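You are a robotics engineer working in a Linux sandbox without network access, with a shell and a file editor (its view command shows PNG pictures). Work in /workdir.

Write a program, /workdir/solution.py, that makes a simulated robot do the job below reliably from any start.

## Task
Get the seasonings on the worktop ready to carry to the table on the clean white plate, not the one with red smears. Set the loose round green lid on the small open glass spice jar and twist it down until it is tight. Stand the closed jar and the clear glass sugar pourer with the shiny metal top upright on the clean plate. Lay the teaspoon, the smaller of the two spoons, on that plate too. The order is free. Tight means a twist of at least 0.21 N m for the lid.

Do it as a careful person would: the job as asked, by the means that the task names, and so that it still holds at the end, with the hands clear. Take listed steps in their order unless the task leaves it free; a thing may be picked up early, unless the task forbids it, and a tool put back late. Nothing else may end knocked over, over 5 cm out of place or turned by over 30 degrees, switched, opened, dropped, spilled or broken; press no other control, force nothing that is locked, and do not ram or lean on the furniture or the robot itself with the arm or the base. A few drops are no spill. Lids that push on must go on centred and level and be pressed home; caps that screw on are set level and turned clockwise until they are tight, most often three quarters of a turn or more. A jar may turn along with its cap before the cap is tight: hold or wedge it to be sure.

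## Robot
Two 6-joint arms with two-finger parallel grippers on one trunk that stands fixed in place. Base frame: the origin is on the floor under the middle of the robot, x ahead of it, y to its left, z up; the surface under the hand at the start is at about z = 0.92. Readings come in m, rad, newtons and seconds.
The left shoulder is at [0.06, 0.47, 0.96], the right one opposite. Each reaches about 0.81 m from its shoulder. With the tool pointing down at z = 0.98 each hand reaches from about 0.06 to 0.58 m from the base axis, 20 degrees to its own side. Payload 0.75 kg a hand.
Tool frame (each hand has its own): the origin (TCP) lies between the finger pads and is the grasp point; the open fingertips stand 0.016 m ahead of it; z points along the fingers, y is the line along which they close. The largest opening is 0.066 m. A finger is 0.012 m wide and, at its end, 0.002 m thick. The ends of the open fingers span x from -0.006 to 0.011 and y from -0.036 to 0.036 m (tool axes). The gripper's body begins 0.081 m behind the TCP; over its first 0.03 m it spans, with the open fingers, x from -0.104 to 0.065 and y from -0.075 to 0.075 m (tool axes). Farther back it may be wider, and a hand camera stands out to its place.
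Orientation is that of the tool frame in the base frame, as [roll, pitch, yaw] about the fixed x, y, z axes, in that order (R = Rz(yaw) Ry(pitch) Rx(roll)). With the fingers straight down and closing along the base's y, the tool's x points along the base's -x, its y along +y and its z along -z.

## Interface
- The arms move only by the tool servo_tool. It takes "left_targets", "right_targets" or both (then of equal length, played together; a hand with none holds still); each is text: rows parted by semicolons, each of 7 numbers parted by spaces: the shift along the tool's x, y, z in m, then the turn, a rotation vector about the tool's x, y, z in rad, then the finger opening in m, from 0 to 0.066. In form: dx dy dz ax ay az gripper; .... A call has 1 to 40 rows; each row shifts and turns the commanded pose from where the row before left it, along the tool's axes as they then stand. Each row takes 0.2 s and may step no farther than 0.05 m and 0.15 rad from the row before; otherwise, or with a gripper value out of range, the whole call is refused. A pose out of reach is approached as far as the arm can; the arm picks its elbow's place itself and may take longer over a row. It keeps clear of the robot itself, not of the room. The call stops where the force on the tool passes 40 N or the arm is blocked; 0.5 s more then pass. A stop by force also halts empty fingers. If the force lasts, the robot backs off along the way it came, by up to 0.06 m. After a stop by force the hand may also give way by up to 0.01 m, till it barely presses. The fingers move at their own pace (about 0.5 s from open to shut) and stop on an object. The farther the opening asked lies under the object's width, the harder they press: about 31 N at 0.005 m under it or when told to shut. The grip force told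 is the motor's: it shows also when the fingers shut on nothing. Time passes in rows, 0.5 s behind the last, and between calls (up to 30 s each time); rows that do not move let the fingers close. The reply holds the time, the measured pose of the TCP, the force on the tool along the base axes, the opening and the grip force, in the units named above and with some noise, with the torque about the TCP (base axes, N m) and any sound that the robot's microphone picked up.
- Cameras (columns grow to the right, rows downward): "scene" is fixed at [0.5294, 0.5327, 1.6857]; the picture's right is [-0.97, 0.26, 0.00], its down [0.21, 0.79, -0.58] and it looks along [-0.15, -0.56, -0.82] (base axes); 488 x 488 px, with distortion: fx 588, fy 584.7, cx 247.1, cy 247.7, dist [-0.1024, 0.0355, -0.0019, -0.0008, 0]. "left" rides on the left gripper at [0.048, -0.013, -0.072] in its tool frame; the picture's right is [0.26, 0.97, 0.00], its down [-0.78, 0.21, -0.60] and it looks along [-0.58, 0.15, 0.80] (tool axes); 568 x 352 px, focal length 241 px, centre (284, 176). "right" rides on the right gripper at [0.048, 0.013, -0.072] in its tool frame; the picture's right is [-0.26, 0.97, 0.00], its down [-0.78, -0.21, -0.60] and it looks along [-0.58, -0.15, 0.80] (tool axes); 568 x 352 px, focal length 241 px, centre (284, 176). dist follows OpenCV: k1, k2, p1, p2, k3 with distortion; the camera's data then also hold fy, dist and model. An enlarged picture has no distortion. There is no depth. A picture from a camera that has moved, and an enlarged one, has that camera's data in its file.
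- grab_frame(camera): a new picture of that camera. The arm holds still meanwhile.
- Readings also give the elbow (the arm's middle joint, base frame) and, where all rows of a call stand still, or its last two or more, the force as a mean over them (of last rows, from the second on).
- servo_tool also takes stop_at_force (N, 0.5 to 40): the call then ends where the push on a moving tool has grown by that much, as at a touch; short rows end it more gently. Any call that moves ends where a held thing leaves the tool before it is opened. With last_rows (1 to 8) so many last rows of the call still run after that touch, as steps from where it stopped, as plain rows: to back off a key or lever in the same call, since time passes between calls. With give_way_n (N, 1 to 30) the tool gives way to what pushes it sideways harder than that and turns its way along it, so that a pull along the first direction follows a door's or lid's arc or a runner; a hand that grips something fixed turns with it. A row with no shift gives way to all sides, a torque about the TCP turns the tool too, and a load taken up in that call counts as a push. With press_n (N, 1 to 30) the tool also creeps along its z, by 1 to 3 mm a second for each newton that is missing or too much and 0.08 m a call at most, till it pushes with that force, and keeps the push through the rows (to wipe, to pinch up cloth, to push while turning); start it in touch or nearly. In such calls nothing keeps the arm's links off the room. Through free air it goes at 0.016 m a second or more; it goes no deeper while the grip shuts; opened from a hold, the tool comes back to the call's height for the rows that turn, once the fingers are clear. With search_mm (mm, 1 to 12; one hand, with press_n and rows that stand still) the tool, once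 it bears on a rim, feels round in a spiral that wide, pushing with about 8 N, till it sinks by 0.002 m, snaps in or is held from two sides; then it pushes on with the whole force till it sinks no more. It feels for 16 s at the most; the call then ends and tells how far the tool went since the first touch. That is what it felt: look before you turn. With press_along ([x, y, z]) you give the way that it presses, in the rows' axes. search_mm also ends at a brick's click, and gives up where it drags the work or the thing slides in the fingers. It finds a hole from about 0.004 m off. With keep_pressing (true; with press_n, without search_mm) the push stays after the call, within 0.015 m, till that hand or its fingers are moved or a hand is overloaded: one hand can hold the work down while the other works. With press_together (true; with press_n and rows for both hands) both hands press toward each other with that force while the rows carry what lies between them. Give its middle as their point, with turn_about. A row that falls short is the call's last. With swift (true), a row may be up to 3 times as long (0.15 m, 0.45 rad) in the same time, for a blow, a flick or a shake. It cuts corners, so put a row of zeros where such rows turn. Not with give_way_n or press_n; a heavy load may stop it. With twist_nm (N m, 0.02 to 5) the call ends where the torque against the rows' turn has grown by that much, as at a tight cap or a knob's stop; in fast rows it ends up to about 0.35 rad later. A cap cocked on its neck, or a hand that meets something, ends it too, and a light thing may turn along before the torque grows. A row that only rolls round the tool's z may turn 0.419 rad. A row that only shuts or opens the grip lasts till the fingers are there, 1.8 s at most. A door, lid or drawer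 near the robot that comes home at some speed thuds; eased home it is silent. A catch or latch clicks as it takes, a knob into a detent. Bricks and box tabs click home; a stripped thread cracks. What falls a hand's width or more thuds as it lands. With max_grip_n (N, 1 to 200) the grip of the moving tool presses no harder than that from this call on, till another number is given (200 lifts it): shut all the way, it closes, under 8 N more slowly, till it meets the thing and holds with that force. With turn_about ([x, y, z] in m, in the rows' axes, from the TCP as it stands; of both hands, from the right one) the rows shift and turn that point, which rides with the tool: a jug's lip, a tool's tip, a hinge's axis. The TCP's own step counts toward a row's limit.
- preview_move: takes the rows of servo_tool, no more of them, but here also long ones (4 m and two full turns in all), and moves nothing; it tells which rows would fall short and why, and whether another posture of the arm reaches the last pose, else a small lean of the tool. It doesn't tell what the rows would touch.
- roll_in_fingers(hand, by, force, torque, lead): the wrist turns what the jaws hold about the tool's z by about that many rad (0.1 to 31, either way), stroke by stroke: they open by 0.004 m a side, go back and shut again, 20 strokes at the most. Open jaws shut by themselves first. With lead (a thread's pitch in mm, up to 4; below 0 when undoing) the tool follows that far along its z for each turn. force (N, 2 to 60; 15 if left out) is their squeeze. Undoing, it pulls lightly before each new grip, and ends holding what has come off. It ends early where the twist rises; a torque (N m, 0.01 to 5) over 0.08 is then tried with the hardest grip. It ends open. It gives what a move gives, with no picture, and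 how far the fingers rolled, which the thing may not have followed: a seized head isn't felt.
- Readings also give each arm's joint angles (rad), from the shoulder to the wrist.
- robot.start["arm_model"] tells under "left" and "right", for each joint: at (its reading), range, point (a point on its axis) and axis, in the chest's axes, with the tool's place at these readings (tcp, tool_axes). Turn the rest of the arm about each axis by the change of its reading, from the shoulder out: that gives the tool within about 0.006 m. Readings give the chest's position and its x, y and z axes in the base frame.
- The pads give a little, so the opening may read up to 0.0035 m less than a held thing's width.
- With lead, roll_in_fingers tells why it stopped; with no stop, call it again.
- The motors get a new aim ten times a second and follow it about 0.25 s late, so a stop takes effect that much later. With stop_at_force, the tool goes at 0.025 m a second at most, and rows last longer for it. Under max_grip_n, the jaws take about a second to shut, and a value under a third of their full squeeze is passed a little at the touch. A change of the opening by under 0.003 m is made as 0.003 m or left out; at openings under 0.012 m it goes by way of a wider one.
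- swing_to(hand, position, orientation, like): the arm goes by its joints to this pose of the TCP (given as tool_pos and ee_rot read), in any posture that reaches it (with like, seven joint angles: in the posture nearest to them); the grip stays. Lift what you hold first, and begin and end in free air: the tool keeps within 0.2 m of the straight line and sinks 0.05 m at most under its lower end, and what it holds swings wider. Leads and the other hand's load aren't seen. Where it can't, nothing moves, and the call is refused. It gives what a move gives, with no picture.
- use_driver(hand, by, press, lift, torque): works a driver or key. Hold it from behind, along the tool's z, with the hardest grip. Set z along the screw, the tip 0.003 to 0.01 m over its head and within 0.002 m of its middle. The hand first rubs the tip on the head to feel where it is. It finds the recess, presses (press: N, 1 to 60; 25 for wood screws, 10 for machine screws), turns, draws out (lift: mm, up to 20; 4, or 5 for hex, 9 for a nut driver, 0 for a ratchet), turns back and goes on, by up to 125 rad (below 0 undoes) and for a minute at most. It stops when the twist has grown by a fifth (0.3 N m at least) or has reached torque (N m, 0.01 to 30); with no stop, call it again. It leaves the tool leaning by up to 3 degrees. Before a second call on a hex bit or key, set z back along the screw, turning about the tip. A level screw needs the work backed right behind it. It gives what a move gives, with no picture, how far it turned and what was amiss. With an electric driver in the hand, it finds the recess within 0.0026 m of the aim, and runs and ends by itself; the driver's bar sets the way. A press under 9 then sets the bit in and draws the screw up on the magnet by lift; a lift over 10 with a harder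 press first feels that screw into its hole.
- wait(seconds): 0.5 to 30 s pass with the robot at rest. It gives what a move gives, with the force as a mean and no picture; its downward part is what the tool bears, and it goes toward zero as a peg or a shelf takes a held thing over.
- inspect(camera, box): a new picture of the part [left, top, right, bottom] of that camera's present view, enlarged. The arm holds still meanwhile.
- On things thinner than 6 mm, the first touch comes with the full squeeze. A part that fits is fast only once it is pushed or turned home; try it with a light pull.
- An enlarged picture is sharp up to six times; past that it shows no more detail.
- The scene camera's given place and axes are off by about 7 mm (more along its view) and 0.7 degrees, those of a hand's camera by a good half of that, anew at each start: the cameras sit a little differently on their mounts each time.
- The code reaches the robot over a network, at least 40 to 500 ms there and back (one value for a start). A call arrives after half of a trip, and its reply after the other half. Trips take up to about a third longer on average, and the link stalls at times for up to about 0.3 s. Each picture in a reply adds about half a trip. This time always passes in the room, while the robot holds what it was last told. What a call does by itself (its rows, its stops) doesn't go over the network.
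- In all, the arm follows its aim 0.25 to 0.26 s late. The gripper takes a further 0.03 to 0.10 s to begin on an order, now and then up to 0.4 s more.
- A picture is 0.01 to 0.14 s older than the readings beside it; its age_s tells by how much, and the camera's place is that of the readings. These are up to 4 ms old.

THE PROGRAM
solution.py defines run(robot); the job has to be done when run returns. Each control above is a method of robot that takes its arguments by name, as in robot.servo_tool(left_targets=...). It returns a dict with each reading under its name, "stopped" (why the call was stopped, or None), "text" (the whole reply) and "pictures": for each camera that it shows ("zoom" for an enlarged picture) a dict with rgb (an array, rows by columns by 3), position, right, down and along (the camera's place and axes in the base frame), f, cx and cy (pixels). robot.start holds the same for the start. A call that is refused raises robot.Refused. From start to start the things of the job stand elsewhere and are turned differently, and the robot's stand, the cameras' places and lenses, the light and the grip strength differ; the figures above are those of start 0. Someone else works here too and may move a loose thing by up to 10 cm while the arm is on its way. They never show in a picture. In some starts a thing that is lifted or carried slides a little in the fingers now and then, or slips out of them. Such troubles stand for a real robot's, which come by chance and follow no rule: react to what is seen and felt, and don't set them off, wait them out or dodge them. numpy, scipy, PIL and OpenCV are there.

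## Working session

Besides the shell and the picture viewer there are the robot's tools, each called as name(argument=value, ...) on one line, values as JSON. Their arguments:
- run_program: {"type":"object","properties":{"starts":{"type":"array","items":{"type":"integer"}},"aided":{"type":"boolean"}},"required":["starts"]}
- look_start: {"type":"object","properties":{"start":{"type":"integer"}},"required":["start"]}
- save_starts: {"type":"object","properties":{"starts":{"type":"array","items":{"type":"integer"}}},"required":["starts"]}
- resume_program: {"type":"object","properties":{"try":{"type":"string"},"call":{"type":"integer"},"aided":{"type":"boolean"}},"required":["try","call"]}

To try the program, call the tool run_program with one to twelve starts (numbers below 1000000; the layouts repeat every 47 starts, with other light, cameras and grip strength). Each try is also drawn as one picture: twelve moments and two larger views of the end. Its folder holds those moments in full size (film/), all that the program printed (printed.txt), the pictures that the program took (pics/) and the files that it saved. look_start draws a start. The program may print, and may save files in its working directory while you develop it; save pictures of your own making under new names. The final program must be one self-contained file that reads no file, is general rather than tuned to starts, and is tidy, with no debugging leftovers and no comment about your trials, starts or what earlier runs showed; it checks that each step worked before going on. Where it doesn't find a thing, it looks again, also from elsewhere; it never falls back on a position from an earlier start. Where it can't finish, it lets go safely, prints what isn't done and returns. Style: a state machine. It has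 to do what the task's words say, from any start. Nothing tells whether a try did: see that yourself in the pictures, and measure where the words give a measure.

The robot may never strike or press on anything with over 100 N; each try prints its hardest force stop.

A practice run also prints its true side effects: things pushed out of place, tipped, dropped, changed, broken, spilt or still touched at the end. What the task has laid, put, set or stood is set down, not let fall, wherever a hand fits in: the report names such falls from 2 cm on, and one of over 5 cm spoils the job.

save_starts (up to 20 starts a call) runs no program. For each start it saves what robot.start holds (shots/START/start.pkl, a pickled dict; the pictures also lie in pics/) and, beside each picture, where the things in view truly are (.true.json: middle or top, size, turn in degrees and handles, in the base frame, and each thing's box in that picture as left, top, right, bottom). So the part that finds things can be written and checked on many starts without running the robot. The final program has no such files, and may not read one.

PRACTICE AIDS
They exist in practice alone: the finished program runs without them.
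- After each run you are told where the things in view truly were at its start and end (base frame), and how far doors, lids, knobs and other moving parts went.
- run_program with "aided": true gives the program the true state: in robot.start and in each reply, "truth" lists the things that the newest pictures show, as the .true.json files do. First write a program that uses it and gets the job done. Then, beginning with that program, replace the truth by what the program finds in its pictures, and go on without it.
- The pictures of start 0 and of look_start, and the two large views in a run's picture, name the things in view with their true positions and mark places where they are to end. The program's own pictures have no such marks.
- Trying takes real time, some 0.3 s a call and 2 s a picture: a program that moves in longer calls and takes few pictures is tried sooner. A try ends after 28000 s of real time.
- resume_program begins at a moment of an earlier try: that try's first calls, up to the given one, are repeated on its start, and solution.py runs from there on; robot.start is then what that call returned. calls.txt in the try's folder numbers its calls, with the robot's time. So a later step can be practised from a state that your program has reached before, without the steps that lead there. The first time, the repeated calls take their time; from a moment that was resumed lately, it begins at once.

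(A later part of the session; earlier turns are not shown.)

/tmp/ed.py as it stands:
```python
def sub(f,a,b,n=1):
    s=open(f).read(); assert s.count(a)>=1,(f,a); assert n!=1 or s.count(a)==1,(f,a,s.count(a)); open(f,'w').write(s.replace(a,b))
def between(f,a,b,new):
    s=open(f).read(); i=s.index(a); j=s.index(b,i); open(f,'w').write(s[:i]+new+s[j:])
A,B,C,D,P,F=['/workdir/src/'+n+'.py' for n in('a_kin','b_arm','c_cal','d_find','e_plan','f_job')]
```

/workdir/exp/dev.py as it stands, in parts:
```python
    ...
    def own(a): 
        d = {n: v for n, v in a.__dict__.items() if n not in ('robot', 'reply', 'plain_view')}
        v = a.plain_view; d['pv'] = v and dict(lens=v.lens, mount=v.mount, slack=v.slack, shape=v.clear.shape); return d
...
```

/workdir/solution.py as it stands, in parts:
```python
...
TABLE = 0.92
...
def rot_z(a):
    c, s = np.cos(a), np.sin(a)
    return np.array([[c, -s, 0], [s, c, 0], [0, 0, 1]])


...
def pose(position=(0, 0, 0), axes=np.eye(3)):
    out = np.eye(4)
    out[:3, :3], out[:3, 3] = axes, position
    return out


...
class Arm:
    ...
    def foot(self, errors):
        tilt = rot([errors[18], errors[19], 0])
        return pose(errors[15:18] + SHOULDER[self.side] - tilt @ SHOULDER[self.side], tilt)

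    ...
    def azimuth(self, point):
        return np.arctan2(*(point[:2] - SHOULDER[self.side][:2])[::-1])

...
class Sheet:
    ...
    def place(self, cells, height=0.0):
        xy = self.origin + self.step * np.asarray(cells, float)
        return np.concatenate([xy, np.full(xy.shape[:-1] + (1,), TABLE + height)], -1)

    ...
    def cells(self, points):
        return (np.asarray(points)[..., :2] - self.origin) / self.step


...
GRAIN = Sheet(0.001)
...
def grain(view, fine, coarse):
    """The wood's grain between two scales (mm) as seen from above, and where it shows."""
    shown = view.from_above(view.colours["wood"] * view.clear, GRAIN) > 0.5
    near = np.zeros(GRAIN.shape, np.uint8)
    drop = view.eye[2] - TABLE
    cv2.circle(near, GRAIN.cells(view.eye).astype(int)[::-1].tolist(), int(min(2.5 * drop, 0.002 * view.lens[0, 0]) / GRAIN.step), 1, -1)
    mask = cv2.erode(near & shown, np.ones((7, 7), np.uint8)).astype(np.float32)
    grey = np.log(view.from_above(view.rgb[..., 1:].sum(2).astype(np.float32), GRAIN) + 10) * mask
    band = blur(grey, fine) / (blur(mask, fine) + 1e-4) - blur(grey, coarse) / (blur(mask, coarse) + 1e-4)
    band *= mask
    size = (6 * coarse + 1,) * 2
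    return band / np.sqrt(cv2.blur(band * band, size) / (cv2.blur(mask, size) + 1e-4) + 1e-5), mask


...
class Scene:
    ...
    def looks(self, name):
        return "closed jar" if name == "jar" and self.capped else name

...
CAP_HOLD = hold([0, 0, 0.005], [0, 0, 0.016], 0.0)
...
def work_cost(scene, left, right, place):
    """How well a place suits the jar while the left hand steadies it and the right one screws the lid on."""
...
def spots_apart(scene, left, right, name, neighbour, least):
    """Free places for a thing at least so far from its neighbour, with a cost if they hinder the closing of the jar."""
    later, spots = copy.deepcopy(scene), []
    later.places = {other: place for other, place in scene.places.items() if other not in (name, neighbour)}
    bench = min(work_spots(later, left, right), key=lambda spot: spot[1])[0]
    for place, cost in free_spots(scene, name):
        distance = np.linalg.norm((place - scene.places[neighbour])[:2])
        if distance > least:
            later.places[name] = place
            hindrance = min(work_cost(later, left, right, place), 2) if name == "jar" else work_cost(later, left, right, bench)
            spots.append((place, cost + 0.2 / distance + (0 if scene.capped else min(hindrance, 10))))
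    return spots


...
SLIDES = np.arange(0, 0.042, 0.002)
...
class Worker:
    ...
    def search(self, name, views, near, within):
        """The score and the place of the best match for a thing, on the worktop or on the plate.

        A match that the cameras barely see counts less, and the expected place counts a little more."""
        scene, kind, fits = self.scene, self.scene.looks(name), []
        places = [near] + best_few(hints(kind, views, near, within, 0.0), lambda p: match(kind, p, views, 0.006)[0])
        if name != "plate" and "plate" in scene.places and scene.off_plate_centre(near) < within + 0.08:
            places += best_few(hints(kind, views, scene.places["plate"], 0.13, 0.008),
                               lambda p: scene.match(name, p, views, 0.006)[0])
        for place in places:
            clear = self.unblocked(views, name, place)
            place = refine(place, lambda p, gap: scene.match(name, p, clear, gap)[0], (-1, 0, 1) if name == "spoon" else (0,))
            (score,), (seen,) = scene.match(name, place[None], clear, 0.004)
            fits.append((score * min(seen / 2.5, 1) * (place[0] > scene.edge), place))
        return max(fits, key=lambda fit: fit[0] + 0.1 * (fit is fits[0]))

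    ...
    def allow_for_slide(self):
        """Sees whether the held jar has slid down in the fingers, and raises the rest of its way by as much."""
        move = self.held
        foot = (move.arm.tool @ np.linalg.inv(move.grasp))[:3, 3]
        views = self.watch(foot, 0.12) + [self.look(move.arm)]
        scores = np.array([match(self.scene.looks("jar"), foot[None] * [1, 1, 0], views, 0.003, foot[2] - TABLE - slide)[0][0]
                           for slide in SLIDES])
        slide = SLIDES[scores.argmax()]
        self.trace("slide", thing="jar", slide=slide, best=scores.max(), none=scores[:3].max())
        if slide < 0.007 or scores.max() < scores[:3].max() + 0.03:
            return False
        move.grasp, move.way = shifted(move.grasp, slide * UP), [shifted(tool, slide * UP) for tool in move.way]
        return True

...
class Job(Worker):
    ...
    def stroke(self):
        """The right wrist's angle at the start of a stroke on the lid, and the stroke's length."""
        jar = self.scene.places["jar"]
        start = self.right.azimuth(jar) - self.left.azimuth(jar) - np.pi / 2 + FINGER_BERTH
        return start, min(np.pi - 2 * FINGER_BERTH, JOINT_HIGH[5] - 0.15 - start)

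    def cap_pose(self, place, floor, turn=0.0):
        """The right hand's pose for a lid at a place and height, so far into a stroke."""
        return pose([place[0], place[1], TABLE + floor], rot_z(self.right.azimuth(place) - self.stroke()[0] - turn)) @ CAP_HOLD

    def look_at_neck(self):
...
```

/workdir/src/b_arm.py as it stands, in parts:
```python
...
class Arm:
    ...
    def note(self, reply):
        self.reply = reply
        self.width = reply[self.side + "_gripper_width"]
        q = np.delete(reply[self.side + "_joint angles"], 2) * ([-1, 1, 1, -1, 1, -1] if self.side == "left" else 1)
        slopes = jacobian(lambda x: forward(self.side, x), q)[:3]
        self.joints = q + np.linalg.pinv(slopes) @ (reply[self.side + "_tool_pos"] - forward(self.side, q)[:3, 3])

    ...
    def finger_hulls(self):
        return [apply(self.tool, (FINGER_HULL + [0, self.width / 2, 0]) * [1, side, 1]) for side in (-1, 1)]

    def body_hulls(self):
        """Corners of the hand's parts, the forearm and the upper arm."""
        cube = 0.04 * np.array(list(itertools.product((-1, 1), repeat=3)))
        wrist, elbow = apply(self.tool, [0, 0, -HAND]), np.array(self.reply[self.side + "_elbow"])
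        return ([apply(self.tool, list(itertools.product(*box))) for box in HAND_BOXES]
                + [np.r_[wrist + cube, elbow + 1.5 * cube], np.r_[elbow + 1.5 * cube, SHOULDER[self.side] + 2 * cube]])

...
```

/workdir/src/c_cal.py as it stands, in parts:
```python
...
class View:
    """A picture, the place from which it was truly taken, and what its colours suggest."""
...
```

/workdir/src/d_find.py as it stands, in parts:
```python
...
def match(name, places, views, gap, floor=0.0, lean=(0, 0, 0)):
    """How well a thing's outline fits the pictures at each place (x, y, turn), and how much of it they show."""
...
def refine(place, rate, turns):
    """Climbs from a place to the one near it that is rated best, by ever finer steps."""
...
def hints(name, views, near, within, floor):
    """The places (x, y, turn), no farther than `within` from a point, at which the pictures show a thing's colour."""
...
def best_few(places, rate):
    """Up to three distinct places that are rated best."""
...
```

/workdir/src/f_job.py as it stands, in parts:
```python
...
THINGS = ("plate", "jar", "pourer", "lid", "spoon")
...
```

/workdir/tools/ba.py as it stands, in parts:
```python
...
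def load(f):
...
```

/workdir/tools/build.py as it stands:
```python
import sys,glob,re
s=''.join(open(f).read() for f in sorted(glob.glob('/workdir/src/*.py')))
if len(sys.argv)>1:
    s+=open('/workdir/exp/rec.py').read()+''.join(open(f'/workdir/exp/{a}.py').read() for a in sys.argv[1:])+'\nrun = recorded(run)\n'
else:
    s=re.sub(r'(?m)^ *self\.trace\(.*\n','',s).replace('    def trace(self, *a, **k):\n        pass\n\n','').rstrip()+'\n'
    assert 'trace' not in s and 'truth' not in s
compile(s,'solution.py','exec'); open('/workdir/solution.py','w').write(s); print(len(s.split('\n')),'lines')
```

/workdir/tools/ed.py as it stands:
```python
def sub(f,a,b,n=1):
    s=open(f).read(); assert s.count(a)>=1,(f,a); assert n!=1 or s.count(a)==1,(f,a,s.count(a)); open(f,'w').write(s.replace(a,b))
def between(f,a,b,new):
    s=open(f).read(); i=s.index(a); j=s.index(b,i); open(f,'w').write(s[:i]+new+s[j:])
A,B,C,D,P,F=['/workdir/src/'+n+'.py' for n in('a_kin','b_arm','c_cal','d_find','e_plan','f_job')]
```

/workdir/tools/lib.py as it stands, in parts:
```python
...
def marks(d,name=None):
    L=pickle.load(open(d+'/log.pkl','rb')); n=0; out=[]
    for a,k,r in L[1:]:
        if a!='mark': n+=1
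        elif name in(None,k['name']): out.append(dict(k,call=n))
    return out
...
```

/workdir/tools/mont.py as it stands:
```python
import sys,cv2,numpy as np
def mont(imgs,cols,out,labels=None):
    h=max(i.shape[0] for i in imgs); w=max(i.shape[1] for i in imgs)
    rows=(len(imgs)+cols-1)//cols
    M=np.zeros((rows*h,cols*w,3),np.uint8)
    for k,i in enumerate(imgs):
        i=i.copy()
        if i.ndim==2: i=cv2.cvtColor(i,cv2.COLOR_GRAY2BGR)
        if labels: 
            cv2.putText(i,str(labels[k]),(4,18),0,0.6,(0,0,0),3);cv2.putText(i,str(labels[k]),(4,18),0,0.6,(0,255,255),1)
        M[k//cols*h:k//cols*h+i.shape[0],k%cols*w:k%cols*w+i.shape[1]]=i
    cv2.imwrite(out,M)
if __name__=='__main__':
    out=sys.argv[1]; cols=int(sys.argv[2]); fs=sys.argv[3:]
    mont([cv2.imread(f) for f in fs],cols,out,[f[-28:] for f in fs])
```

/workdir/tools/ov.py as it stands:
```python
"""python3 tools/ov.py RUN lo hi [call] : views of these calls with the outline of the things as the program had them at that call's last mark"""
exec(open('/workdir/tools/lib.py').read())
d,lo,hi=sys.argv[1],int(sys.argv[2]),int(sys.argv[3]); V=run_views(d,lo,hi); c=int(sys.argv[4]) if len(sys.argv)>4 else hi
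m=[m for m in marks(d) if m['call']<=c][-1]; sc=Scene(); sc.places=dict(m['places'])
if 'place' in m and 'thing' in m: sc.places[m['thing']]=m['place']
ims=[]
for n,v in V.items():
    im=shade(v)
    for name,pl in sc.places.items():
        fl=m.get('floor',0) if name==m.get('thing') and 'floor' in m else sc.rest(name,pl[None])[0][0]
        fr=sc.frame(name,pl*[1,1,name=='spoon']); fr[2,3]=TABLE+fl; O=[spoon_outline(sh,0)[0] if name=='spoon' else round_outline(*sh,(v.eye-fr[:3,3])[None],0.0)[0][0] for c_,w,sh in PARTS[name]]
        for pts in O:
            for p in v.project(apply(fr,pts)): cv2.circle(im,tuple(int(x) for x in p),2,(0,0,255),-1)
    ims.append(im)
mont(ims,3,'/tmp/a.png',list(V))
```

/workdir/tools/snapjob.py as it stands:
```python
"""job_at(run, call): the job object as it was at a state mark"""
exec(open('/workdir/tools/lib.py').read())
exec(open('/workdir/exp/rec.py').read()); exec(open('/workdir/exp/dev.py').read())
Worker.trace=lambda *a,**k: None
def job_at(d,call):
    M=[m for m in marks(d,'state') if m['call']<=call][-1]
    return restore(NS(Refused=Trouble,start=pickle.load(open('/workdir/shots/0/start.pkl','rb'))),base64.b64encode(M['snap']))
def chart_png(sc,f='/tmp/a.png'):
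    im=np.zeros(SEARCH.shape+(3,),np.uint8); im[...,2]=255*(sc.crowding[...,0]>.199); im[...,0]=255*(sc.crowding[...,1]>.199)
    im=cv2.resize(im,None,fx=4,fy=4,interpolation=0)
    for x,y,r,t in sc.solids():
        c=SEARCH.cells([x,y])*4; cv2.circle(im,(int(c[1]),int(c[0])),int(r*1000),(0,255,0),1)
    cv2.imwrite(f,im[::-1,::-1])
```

```bash
cd /workdir; python3 tools/sum.py runs/036* | cut -c1-260; python3 tools/drops.py 35 | cut -c1-220 | tail -20; python3 tools/tr.py runs/036_start131 200 350 | cut -c1-170 | grep -v "again \(plate\|jar\|spoon\)" | head -50; python3 tools/tr.py runs/036_start130 46 130 | cut -c1-170 | grep spoon
```

```text
036_start127 spo:r2 spo:l1 MOVED spo@82(19,-85) spo:l1 jar:r1 f109 sank1 f87 T1.7:12 f86 T3.5:13 f87 T4.7:46 jar:l2 pou:r4 | tilts [1, 0, 0, 0] lid-jar 45
036_start128 spo:r4 spo:l1 RECOVER@84 spo:l1 jar:r2 f108 sank11 refused@188 f87 T1.7:9 f87 T3.5:11 f87 T4.7:46 jar:l3 down+4@286 pou:r5 | tilts [18, 0, 0, 0] lid-jar 45
036_start129 spo:l1 jar:r2 f109 sank11 refused@127 f88 T1.6:10 f86 T3.2:6 f86 T4.7:46 jar:l3 pou:l3 again spo@269 0.40/8 | tilts [10, 0, 0, 0] lid-jar 45
036_start130 spo:l3 RECOVER@58 spo:r2 spo:l1 jar:r1 f106 sank1 f87 T1.7:9 f87 T3.5:11 f86 T4.7:47 jar:l3 pou:l2 | tilts [19, 0, 0, 0] lid-jar 45
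036_start131 spo:r3 spo:l1 jar:r1 f107 sank1 f86 T1.7:8 f86 T3.5:9 f86 T4.8:42 jar:l3 down+6@250 pou:l4 RECOVER@269 pou:l4 RECOVER@296 pou:l3 | tilts [28, 0, 0, 0] lid-jar 45
036_start132 spo:l1 jar:r1 f108 sank12 refused@131 f86 T1.6:9 f86 T3.3:11 f86 T4.7:46 jar:l2 RECOVER@213 jar:l2 down+4@266 pou:l3 | tilts [3, 0, 0, 0] lid-jar 45
035_start124  82 spoon pitch 0.25 w0 0.0 w 0.0 dt 0.0 moved 0 up 0 rplate 232 -> tilt 13 grip N 25.8
036_start128  84 spoon pitch 0.25 w0 5.3 w 0.0 dt 6.7 moved 87 up 38 rplate 97 -> tilt 3 grip N 33.0
036_start130  58 spoon pitch 0.69 w0 0.0 w 0.0 dt 0.0 moved 0 up 0 rplate 371 -> tilt 0 grip N 26.0
036_start131  269 pourer pitch 1.10 w0 25.6 w 0.0 dt 2.9 moved 21 up 24 rplate 284 -> tilt 0 grip N 31.4
036_start131  296 pourer pitch 1.10 w0 26.2 w 0.0 dt 4.1 moved 97 up 22 rplate 206 -> tilt 0 grip N 30.9
036_start132  213 jar pitch 0.74 w0 41.0 w 41.0 dt 5.6 moved 193 up 34 rplate 138 -> tilt 0 grip N 32.6
Counter({'jar': 37, 'spoon': 22, 'pourer': 14, 'lid': 12})
211 359s stroke lid torques=[14, 4, 8, 7, 7, 27, 38, 31, 38, 42, 41] turned=4.783
217 375s state look_again
222 383s state stand_jar
222 383s plan jar cost=3.047 left goal=[406. 333. -22.] p0.90
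232 398s at grasp jar miss=[-0.1 -0.1 -0.5  0.1  0.1  0.2] err=[-1.9  3.1]
233 399s shut jar width=41.4 miss=[ 0.3 -0.9 -0.4  0.1 -0.1 -0. ]
237 407s slide jar slide=0.0 best=0.585 none=0.585
241 410s slide jar slide=0.0 best=0.541 none=0.541
245 414s slide jar slide=0.006 best=0.503 none=0.34
245 414s carried jar width=40.9 miss=[-1.1 -0.9  0.5  0.2 -0.1  0.1]
250 419s down jar width=40.9 miss=[ 1.9 -1.8  6.1 -0.6 -1.6  0. ]
252 424s placed jar goal=[406. 333. -22.] z56 tilt 0
252 424s state look_again
257 430s state stand_pourer
257 430s plan pourer cost=3.695 left goal=[404. 266. -31.] p1.10
267 444s at grasp pourer miss=[-0.1 -1.  -0.4  0.4 -0.3 -0.1] err=[-1.   4.1]
268 446s shut pourer width=25.6 miss=[ 0.4 -0.7 -0.2  0.   0.1  0.3]
269 servo_tool >> stopped in row 9 (left hand): the held thing left the tool; the commanded pose is now the measured one
269 449s trouble 
269 449s state recover
273 459s state look_again
282 459s again pourer score=0.797 shift=[ 16.3 -12.7   0. ] err=[-2.   3.4] z67 tilt 0
285 459s state stand_pourer
285 459s plan pourer cost=3.504 left goal=[404. 266. -31.] p1.10
294 475s at grasp pourer miss=[-0.7  0.6  0.8  0.1 -0.   0.4] err=[-2.   3.4]
295 477s shut pourer width=26.2 miss=[-0.7  0.2  1.   0.4 -0.1 -0.1]
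296 servo_tool >> stopped in row 15 (left hand): the held thing left the tool; the commanded pose is now the measured one
296 481s trouble 
296 481s state recover
300 491s state look_again
309 491s again pourer score=0.852 shift=[ 36.5 -29.9   0. ] err=[-2.1  4. ] z67 tilt 0
312 491s state stand_pourer
312 491s plan pourer cost=3.349 left goal=[404. 266. -31.] p0.80
322 508s at grasp pourer miss=[ 0.8  0.5  0.6 -0.1 -0.2  0.2] err=[-2.1  4. ]
323 510s shut pourer width=26.2 miss=[ 0.7  0.   0.8  0.1 -0.4  0. ]
324 516s carried pourer width=26.0 miss=[ 0.3  1.  -0.8 -0.2 -0.3 -0.2]
329 520s down pourer width=26.0 miss=[ 1.1 -0.   1.2 -0.5 -0.9 -0. ]
331 525s placed pourer goal=[404. 266. -31.] z74 tilt 0
331 525s state look_again
335 529s again pourer score=0.646 shift=[ 0.7 -2.2  0. ] err=[-0.5  0.1] z74 tilt 0
335 529s state check
344 529s again pourer score=0.658 shift=[1.1 6.2 0. ] err=[0.6 6.3] z74 tilt 0
46 86s state lay_spoon
46 86s plan spoon cost=2.558 left goal=[298. 241.  67.] p0.70
57 134s at grasp spoon miss=[ 0.6  0.9 -0.7  0.1  0.1  0.2] err=[-5.1 94. ]
58 135s shut spoon width=0.0 miss=[ 0.5  1.1 -0.7  0.3  0.1  0.2]
80 147s again spoon score=0.672 shift=[  6.2 -92.8 -14. ] err=[1.1 1.2] z7 tilt 0
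80 147s state lay_spoon
80 147s plan spoon cost=5.0 None goal=None None
80 147s plan spoon cost=2.414 right goal=[331.   0. 300.] p0.25
89 167s at grasp spoon miss=[ 0.3 -0.7  0.7  0.  -0.1 -0.1] err=[1.1 1.2]
90 169s shut spoon width=5.1 miss=[-0.3 -0.1 -0.2  0.  -0.2 -0. ]
91 176s carried spoon width=5.1 miss=[-0.9  0.5  1.5  0.   0.2 -0.1]
97 182s down spoon width=5.1 miss=[ 0.8 -0.2 -0.1  0.2 -0.3 -0.1]
99 186s placed spoon goal=[331.   0. 300.] z7 tilt 0
104 193s again spoon score=0.892 shift=[ 2.3  0.1 -6. ] err=[0.8 0.2] z7 tilt 0
104 193s state lay_spoon
104 193s plan spoon cost=0.941 left goal=[296. 213. 101.] p0.25
114 209s at grasp spoon miss=[ 0.3 -0.4 -0.   0.1 -0.1  0.1] err=[0.8 0.2]
115 210s shut spoon width=5.1 miss=[-0.2  0.1 -0.7  0.2  0.   0. ]
117 222s carried spoon width=4.9 miss=[ 0.  -2.   0.8 -0.2  0.1 -0.3]
123 228s down spoon width=4.9 miss=[ 1.1 -1.  -0.8 -0.4 -0.1 -0. ]
125 232s placed spoon goal=[296. 213. 101.] z17 tilt 18
130 243s again spoon score=0.591 shift=[ 4.8 -1.2  4. ] err=[0.4 1.7] z17 tilt 18
```

```bash
cd /workdir && cat > /tmp/ps.py <<'EOF'
exec(open('/workdir/tools/lib.py').read())
R=[]
for d in sorted(glob.glob('runs/0[23]*')):
    if not os.path.exists(d+'/log.pkl') or d[5:8] in('028','031') or int(d[5:8])<22: continue
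    M=marks(d); plan=None
    for i,m in enumerate(M):
        if m['name']=='plan' and m['arm']: plan=m
        if m['name']=='shut' and m['thing']=='pourer' and plan:
            nx=next((x for x in M[i+1:] if x['name'] in('placed','trouble')),None)
            if nx is None: continue
            R.append((round(float(np.arccos(-plan['grasp'][2,2])),2),nx['name']=='trouble',d[5:],round(m['width']*1e3,1),(m['miss'][:3]*1e3).round(1),plan['arm']))
for p in sorted({r[0] for r in R}):
    A=[r for r in R if r[0]==p]; print(p,len(A),'slips',[(r[2],r[3],r[4]) for r in A if r[1]],'widths',np.percentile([r[3] for r in A],[0,50,100]))
EOF
python3 /tmp/ps.py; python3 tools/ov.py runs/036_start131 263 266 266
```

```text
0.65 1 slips [] widths [23.4 23.4 23.4]
0.8 15 slips [('033_start110', 0.0, array([-0.9, -0.4, -1.4])), ('033_start113', 26.0, array([-0.6, -0.6, -1.6]))] widths [ 0.  26.  26.5]
0.95 13 slips [('032_start105', 26.0, array([ 0.3, -0.6, -0.1]))] widths [25.2 26.  26.2]
1.1 18 slips [('022_start24', 24.8, array([ 0.3, -0.8, -0.1])), ('033_start112', 25.8, array([-0.4,  0.1,  2.4])), ('036_start131', 25.6, array([ 0.4, -0.7, -0.2])), ('036_start131', 26.2, array([-0.7,  0.2,  1. ]))] widths [24.2  25.75 26.3 ]
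1.25 2 slips [('032_start104', 26.0, array([-0.4, -0. ,  0.6]))] widths [26. 26. 26.]
1.4 10 slips [('025_start34', 25.2, array([ 0.4, -0.1,  0.7]))] widths [25.2  25.25 26.1 ]
```

```bash
cd /workdir && python3 tools/build.py && cp solution.py final_v1.py && sed -n 1,140p solution.py && grep -n "trace\|truth\|open(\|pickle\|import " solution.py; awk 'length>125{print FILENAME": "FNR": "length}' solution.py; grep -n "#" solution.py | grep -v "^.*# -----" | cut -c1-190
```

```text
1677 lines
"""Puts the teaspoon, the sugar pourer and the closed spice jar on the clean plate.

The arms calibrate themselves on the grain of the worktop, find the things by their shapes
and colours in the hand cameras, and work through the job as a state machine (class Job).
Lengths are in m, angles in rad; poses are 4 x 4 matrices in the base frame.
"""
import collections
import contextlib
import copy
import itertools

import cv2
import numpy as np
from scipy import ndimage
from scipy.spatial.transform import Rotation

TABLE = 0.92
OPEN = 0.066
SHOULDER = {"left": np.array([0.06, 0.47, 0.96]), "right": np.array([0.06, -0.47, 0.96])}
UPPER_ARM, FOREARM, HAND, ELBOW_SET = 0.30594, 0.3, 0.1997, 0.1974
JOINT_LOW = np.array([-2.5, -1.7, 0.33, -2.0, -1.7, -2.93])
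JOINT_HIGH = np.array([2.5, 1.25, 2.9, 2.0, 2.12, 2.93])
UP = np.array([0.0, 0.0, 1.0])


# ---------------------------------------------------------------- geometry

def rot_y(a):
    c, s = np.cos(a), np.sin(a)
    return np.array([[c, 0, s], [0, 1, 0], [-s, 0, c]])


def rot_z(a):
    c, s = np.cos(a), np.sin(a)
    return np.array([[c, -s, 0], [s, c, 0], [0, 0, 1]])


def rot(vector):
    return cv2.Rodrigues(np.asarray(vector, float))[0]


def rotvec(matrix):
    return Rotation.from_matrix(matrix).as_rotvec()


def pose(position=(0, 0, 0), axes=np.eye(3)):
    out = np.eye(4)
    out[:3, :3], out[:3, 3] = axes, position
    return out


def apply(frame, points):
    return np.asarray(points) @ frame[:3, :3].T + frame[:3, 3]


def shifted(frame, shift):
    return pose(frame[:3, 3] + shift, frame[:3, :3])


def difference(a, b):
    """Shift and turn that lead from pose b to pose a, in base axes."""
    return np.r_[a[:3, 3] - b[:3, 3], rotvec(a[:3, :3] @ b[:3, :3].T)]


def wrap(angle):
    return (angle + np.pi) % (2 * np.pi) - np.pi


def heading(angle):
    return np.array([np.cos(angle), np.sin(angle), 0.0])


def tool_axes(azimuth, pitch, roll=0.0):
    """Fingers straight down at pitch 0, level toward the azimuth at pitch pi / 2."""
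    return rot_z(azimuth) @ rot_y(np.pi - pitch) @ rot_z(roll)


def forward(side, q):
    waist = rot_z(q[0])
    fore = waist @ rot_y(q[1] + q[2])
    axes = fore @ rot_z(q[3]) @ rot_y(q[4]) @ rot_z(q[5])
    upper = waist @ rot_y(q[1] + ELBOW_SET)
    return pose(SHOULDER[side] + UPPER_ARM * upper[:, 2] + FOREARM * fore[:, 2] + HAND * axes[:, 2], axes)


def inverse(side, frame):
    """Joint angles for a tool pose, with the forearm rolled least; None if it is too far."""
    wrist = frame[:3, 3] - HAND * frame[:3, 2] - SHOULDER[side]
    cosine = (wrist @ wrist - UPPER_ARM ** 2 - FOREARM ** 2) / (2 * UPPER_ARM * FOREARM)
    if abs(cosine) > 1:
        return None
    bend = np.arccos(cosine)
    waist = np.arctan2(wrist[1], wrist[0])
    upper = (np.arctan2(np.hypot(*wrist[:2]), wrist[2])
             - np.arctan2(FOREARM * np.sin(bend), UPPER_ARM + FOREARM * cosine))
    m = (rot_z(waist) @ rot_y(upper + bend)).T @ frame[:3, :3]
    s = 1 if m[0, 2] >= 0 else -1
    return np.array([waist, upper - ELBOW_SET, bend + ELBOW_SET, np.arctan2(s * m[1, 2], s * m[0, 2]),
                     s * np.arccos(np.clip(m[2, 2], -1, 1)), np.arctan2(s * m[2, 1], -s * m[2, 0])])


def jacobian(function, x):
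    base = function(x)
    return np.array([difference(function(x + 1e-5 * e), base) / 1e-5 for e in np.eye(len(x))]).T


# ---------------------------------------------------------------- arms

# What calibration finds for an arm: joint offsets, shift and turn of the camera on its mount,
# shift of the fingers on the wrist, shift and tilt of the arm's foot.
ERROR_SPREAD = np.array([0.012] * 3 + [0.045] * 3 + [0.004] * 3 + [0.005] * 3 + [0.001] * 3
                        + [0.004, 0.004, 0.002, 0.003, 0.003])
# How far a joint's command runs ahead of it when it turns forward and backward: a part from
# friction alone (rad) and a part that grows with the weight it bears (rad per N m).
LAG_FORWARD = np.array([[0.002, 0.006, 0.006, 0, 0.001, 0], [0, -0.0019, -0.0008, 0, -0.007, 0]])
LAG_BACKWARD = np.array([[-0.002, -0.016, 0.0, 0, -0.007, 0], [0, -0.0042, -0.0022, 0, -0.009, 0]])
LEAST_TURN = np.array([0.001, 0.004, 0.001, 0, 0.001, 0])
# The hand behind its fingers as boxes in tool axes: finger rail, camera, housing, wrist.
HAND_BOXES = [((-0.03, 0.03), (-0.075, 0.075), (-0.111, -0.07)), ((0.02, 0.066), (-0.035, 0.035), (-0.1, -0.058)),
              ((-0.104, -0.03), (-0.03, 0.03), (-0.135, -0.085)), ((-0.035, 0.035), (-0.04, 0.04), (-0.24, -0.111))]
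HAND_CORNERS = np.array([(0, 0.033, 0.016), (0, -0.033, 0.016)] + [c for b in HAND_BOXES for c in itertools.product(*b)])
FINGER_HULL = np.array([[0.01, 0, 0.016], [-0.001, 0, 0.016], [0.01, 0.002, 0.016], [0.029, 0, -0.042],
                        [0.029, 0.015, -0.042], [0.024, 0.035, -0.046], [-0.016, 0, -0.065], [-0.012, 0.06, -0.055]])


class SceneCamera:
    """The fixed camera, treated like one on a hand that never moves."""

    side, joints, width = "scene", None, 0.0
    spread = np.array([1e-6] * 6 + [0.008] * 3 + [0.012] * 3 + [1e-6] * 8)

    def __init__(self):
        self.errors = np.zeros(len(self.spread))
        self.wood, self.plain_view, self.trusted = [0.44, -0.04, 5.0], None, True

    @staticmethod
    def tool_at(joints, errors=None):
        return np.eye(4)


7:import collections
8:import contextlib
9:import copy
10:import itertools
12:import cv2
13:import numpy as np
14:from scipy import ndimage
15:from scipy.spatial.transform import Rotation
solution.py: 478: 137
solution.py: 1121: 127
solution.py: 1223: 126
solution.py: 1313: 126
solution.py: 1435: 127
109:# What calibration finds for an arm: joint offsets, shift and turn of the camera on its mount,
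110:# shift of the fingers on the wrist, shift and tilt of the arm's foot.
113:# How far a joint's command runs ahead of it when it turns forward and backward: a part from
114:# friction alone (rad) and a part that grows with the weight it bears (rad per N m).
118:# The hand behind its fingers as boxes in tool axes: finger rail, camera, housing, wrist.
194:            # The wrist is nearly straight: keep the hand in the arm's plane, or the forearm would flip.
443:        # A camera's colour cast is unknown at its first picture: the wood is sought more widely then.
468:# From coarse to fine: the grain's scales (mm), how far to search across and along it (mm), the matches' noise.
612:# The things as parts: colour, share in the score, and shape (of round parts: radius, lowest and highest point).
623:# The teaspoon from the end of its handle to the tip of its bowl: place along it, half width, height.
629:# A colour that each thing shows, whichever way it is seen, at a height over its middle.
702:        # The cue marks the bowl; try the handle all round it.
742:# Round things as stacks of cylinders: radius, top.
747:# Clutter counts as tall, but for the shallow blue dish.
877:# The ways to hold each thing, with a cost for the less safe ones.
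1039:        # Its bowl points to the jar's side, as the jar is the slimmer neighbour.
1134:# Poses of the hands for looking: azimuth toward the middle, reach, height, pitch, roll.
1142:# How far from its last place the teaspoon is sought: a spoon beyond that is the other one.
1144:# A jar that has slid down in the fingers would push the plate: it is checked at these distances from the plate's middle.
1402:# While it turns the lid, the right hand keeps its fingers this far round from the left hand's housing.
1404:# Torques (N m) beyond that of the free thread: the lid begins to bind, is tight, and is well past that.
1406:# A lid that is tight after a smaller turn than this is cocked on the neck.
1408:# Heights at which the lid's lower edge may be while it is on the jar; over the last one it rests on the rim.
1410:# The left hand's pads centre the jar between them; along its fingers, the lid is tried at these offsets.
1412:# A lid that is pressed on sinks this far below the rim when it tips over the edge, and when it goes round the neck.
1414:# How often a state may be entered.
1462:        # From far off and low down the grain doesn't show: such a scene camera can't be calibrated, and is left out.
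```

```bash
cd /workdir && cat > tools/runner.py <<'EOF'
"""survey: score of the right thing and of the best wrong candidate"""
import warnings; warnings.simplefilter('ignore')
exec(open('/workdir/tools/snapjob.py').read())
out=[]; done=set()
for d in sys.argv[2:]:
    s=d.split('start')[-1]
    if s in done or not os.path.exists(d+'/log.pkl') or not marks(d,'found'): continue
    M=marks(d)
    try: c0=[m for m in M if m['name']=='state' and m['state']=='choose'][0]['call']; j=job_at(d,c0)
    except Exception: continue
    done.add(s); j.held=None; j.camera.trusted=s!='119'; P=dict(j.scene.places)
    L=pickle.load(open(d+'/log.pkl','rb')); own={'scene':j.camera,'left':j.left,'right':j.right}; V=[]
    for o in own.values(): o.wood=[.44,-.04,5.0]; o.plain_view=None
    for n,k,r in L[1:]:
        if n=='mark':
            if k['name']=='found': break
        elif n in('grab_frame','inspect'):
            p=dict(list(r['pictures'].values())[0]); p['rgb']=cv2.imdecode(p['png'],1); o=own[k['camera']]
            v=View(o,p,[h for a in j.arms for h in a.finger_hulls()+([] if a is o else a.body_hulls())],n=='inspect')
            if n=='grab_frame': o.plain_view=v
            if not(o is j.camera and (n=='grab_frame' or not o.trusted)): V.append(v)
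        elif 'left_tool_pos' in r:
            for a in j.arms: a.note(r)
    for name in THINGS:
        H=hints(name,V,np.array([.45,0,0]),1.0,0.0); H=H[np.linalg.norm(H[:,:2]-P[name][:2],axis=1)>.1]; F=[(0,0,np.zeros(3))]
        for p in best_few(H,lambda p:match(name,p,V,.006)[0]):
            p=refine(p,lambda q,g:match(name,q,V,g)[0],(-1,0,1) if name=='spoon' else (0,)); (sc,),(seen,)=match(name,p[None],V,.004)
            if np.linalg.norm(p[:2]-P[name][:2])>.08: F.append((sc*min(seen/2.5,1)*(p[0]>j.scene.edge),sc,p))
        b=max(F,key=lambda f:f[0]); out.append((name,s,round(float(b[0]),2),round(float(b[1]),2),b[2][:2].round(2),round(float(match(name,P[name][None],V,.004)[0][0]),2)))
pickle.dump(out,open(sys.argv[1],'wb'))
EOF
(timeout 570 python3 tools/runner.py /tmp/r1.pkl runs/02[2-9]* & timeout 570 python3 tools/runner.py /tmp/r2.pkl runs/03[2-9]*; wait); python3 - <<'EOF'
import pickle
R=pickle.load(open('/tmp/r1.pkl','rb'))+pickle.load(open('/tmp/r2.pkl','rb'))
for n in("plate","jar","pourer","lid","spoon"):
    A=sorted([r for r in R if r[0]==n],key=lambda r:-r[2]); print(n,len(A),'right min',min(r[5] for r in A)); [print('   ',r[1:]) for r in A[:4]]
EOF
```

```text
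plate 57 right min 0.76
    ('25', 0.16, 0.19, array([0.81, 0.07]), 0.9)
    ('24', 0.15, 0.17, array([ 0.73, -0.29]), 0.88)
    ('100', 0.15, 0.18, array([0.79, 0.12]), 0.87)
    ('2', 0.14, 0.17, array([ 0.73, -0.24]), 0.76)
jar 57 right min 0.43
    ('29', 0.14, 0.14, array([0.66, 0.25]), 0.54)
    ('3', 0.12, 0.12, array([0.72, 0.19]), 0.5)
    ('110', 0.12, 0.12, array([0.58, 0.18]), 0.45)
    ('131', 0.12, 0.12, array([0.66, 0.25]), 0.53)
pourer 57 right min 0.63
    ('21', 0.28, 0.28, array([ 0.59, -0.15]), 0.74)
    ('102', 0.28, 0.28, array([ 0.65, -0.1 ]), 0.72)
    ('29', 0.27, 0.27, array([ 0.64, -0.1 ]), 0.63)
    ('31', 0.27, 0.27, array([ 0.65, -0.15]), 0.75)
lid 57 right min 0.72
    ('108', 0.25, 0.25, array([ 0.58, -0.26]), 0.91)
    ('125', 0.25, 0.25, array([ 0.63, -0.26]), 0.72)
    ('123', 0.24, 0.24, array([ 0.63, -0.21]), 0.93)
    ('25', 0.24, 0.24, array([ 0.58, -0.31]), 0.87)
spoon 57 right min 0.71
    ('2', 0.4, 0.4, array([ 0.64, -0.27]), 0.84)
    ('102', 0.32, 0.35, array([ 0.7 , -0.24]), 0.79)
    ('32', 0.3, 0.3, array([ 0.56, -0.23]), 0.84)
    ('100', 0.29, 0.35, array([ 0.64, -0.3 ]), 0.78)
```

```bash
cd /workdir && awk 'length>125{print FNR": "$0}' solution.py; python3 - <<'EOF'
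exec(open('/workdir/tools/ed.py').read())
sub(C,'''    drop = view.eye[2] - TABLE
    cv2.circle(near, GRAIN.cells(view.eye).astype(int)[::-1].tolist(), int(min(2.5 * drop, 0.002 * view.lens[0, 0]) / GRAIN.step), 1, -1)
''','''    sharp = min(2.5 * (view.eye[2] - TABLE), 0.002 * view.lens[0, 0])
    cv2.circle(near, GRAIN.cells(view.eye).astype(int)[::-1].tolist(), int(sharp / GRAIN.step), 1, -1)
''')
sub(P,'''            hindrance = min(work_cost(later, left, right, place), 2) if name == "jar" else work_cost(later, left, right, bench)
            spots.append((place, cost + 0.2 / distance + (0 if scene.capped else min(hindrance, 10))))
''','''            spot, limit = (place, 2) if name == "jar" else (bench, 10)
            hindrance = 0 if scene.capped else min(work_cost(later, left, right, spot), limit)
            spots.append((place, cost + 0.2 / distance + hindrance))
''')
sub(F,'''            place = refine(place, lambda p, gap: scene.match(name, p, clear, gap)[0], (-1, 0, 1) if name == "spoon" else (0,))
''','''            place = refine(place, lambda p, gap: scene.match(name, p, clear, gap)[0], turns)
''')
sub(F,'''        scene, kind, fits = self.scene, self.scene.looks(name), []
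''','''        scene, kind, fits = self.scene, self.scene.looks(name), []
        turns = (-1, 0, 1) if name == "spoon" else (0,)
''')
sub(F,'''        scores = np.array([match(self.scene.looks("jar"), foot[None] * [1, 1, 0], views, 0.003, foot[2] - TABLE - slide)[0][0]
                           for slide in SLIDES])
''','''        scores = np.array([match(self.scene.looks("jar"), foot[None] * [1, 1, 0], views, 0.003, floor)[0][0]
                           for floor in foot[2] - TABLE - SLIDES])
''')
sub(F,'''        return pose([place[0], place[1], TABLE + floor], rot_z(self.right.azimuth(place) - self.stroke()[0] - turn)) @ CAP_HOLD
''','''        axes = rot_z(self.right.azimuth(place) - self.stroke()[0] - turn)
        return pose([place[0], place[1], TABLE + floor], axes) @ CAP_HOLD
''')
EOF
python3 tools/build.py && cp solution.py final_v1.py && awk 'length>125{print FNR": "$0}' solution.py; python3 -m pyflakes solution.py 2>&1 | head; python3 -c "import solution; print('ok')"; sed -n '/^class Job/,$p' solution.py | tail -75
```

```text
478:     cv2.circle(near, GRAIN.cells(view.eye).astype(int)[::-1].tolist(), int(min(2.5 * drop, 0.002 * view.lens[0, 0]) / GRAIN.step), 1, -1)
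1121:             hindrance = min(work_cost(later, left, right, place), 2) if name == "jar" else work_cost(later, left, right, bench)
1223:             place = refine(place, lambda p, gap: scene.match(name, p, clear, gap)[0], (-1, 0, 1) if name == "spoon" else (0,))
1313:         scores = np.array([match(self.scene.looks("jar"), foot[None] * [1, 1, 0], views, 0.003, foot[2] - TABLE - slide)[0][0]
1435:         return pose([place[0], place[1], TABLE + floor], rot_z(self.right.azimuth(place) - self.stroke()[0] - turn)) @ CAP_HOLD
1680 lines
python3.13: No module named pyflakes
ok
        while room > 0.02 and not firm:
            binding = self.torques[-1] - np.median(self.torques) > BINDING
            step = min(0.05 if binding or not twists else 0.2, room)
            self.torques.append(arm.roll(step))
            room, self.turned = room - step, self.turned + step
            twists.append(self.torques[-1] - np.median(self.torques))
            firm = min(twists[-2:]) > VERY_TIGHT or (len(twists) > 9 and np.median(twists[-9:]) > TIGHT)
        if firm and self.turned < LEAST_TWIST:
            return "undo_lid"
        self.leave_lid()
        if not firm:
            return "twist_lid"
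        self.tight = True
        self.park(arm)
        self.release(self.left, OPEN)
        self.doubts["jar"] = self.scene.places["jar"]
        return "choose"

    def undo_lid(self):
        """Turns back a lid that binds too early or rests on the rim, and lifts it off for another try."""
        arm = self.right
        while self.turned > 0:
            back = min(self.turned + 0.3, self.stroke()[1])
            self.leave_lid()
            self.grip_lid(back)
            arm.roll(-back)
            self.turned -= back - 0.2
        self.held, self.scene.capped, self.torques = self.lid_move, False, [0.08] * 3
        self.go(arm, [shifted(arm.tool, 0.022 * UP)], 0.004)
        return "seat_lid"

    def stand_jar(self):
        self.bring("jar", lambda: plate_goals(self.scene, "jar"))
        return "choose"

    def stand_pourer(self):
        self.bring("pourer", lambda: plate_goals(self.scene, "pourer"))
        return "choose"

    def recover(self):
        """Lets go of everything, sees whether the lid is on the jar, and doubts every place."""
        scene = self.scene
        self.let_go()
        if len(scene.places) + scene.capped < len(THINGS):
            return "survey"
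        if not self.tight:
            jar = scene.places["jar"]
            lid = scene.places.pop("lid", jar)
            scene.capped = fit_lid(jar, self.watch(jar, 0.1), LID_HEIGHTS)[0] > SURE["lid"]
            if not scene.capped:
                scene.places["lid"] = lid
        self.doubts = {name: self.doubts.get(name, place) for name, place in scene.places.items()}
        return "choose"

    def check(self):
        """A last look at the plate and all that is on it."""
        self.doubts = dict(self.scene.places)
        return "choose" if self.look_again() == "choose" and self.undone() else "finish"

    def work(self, state="survey"):
        while state != "finish" and self.visits[state] < PATIENCE[state]:
            self.visits[state] += 1
            try:
                state = getattr(self, state)()
            except Exception as trouble:
                print(f"In {state}: {trouble}.")
                state = "recover"
        with contextlib.suppress(Trouble, self.robot.Refused):
            self.let_go()
        for words in self.undone().values():
            print(f"Not done: {words}.")


def run(robot):
    Job(robot).work()
```

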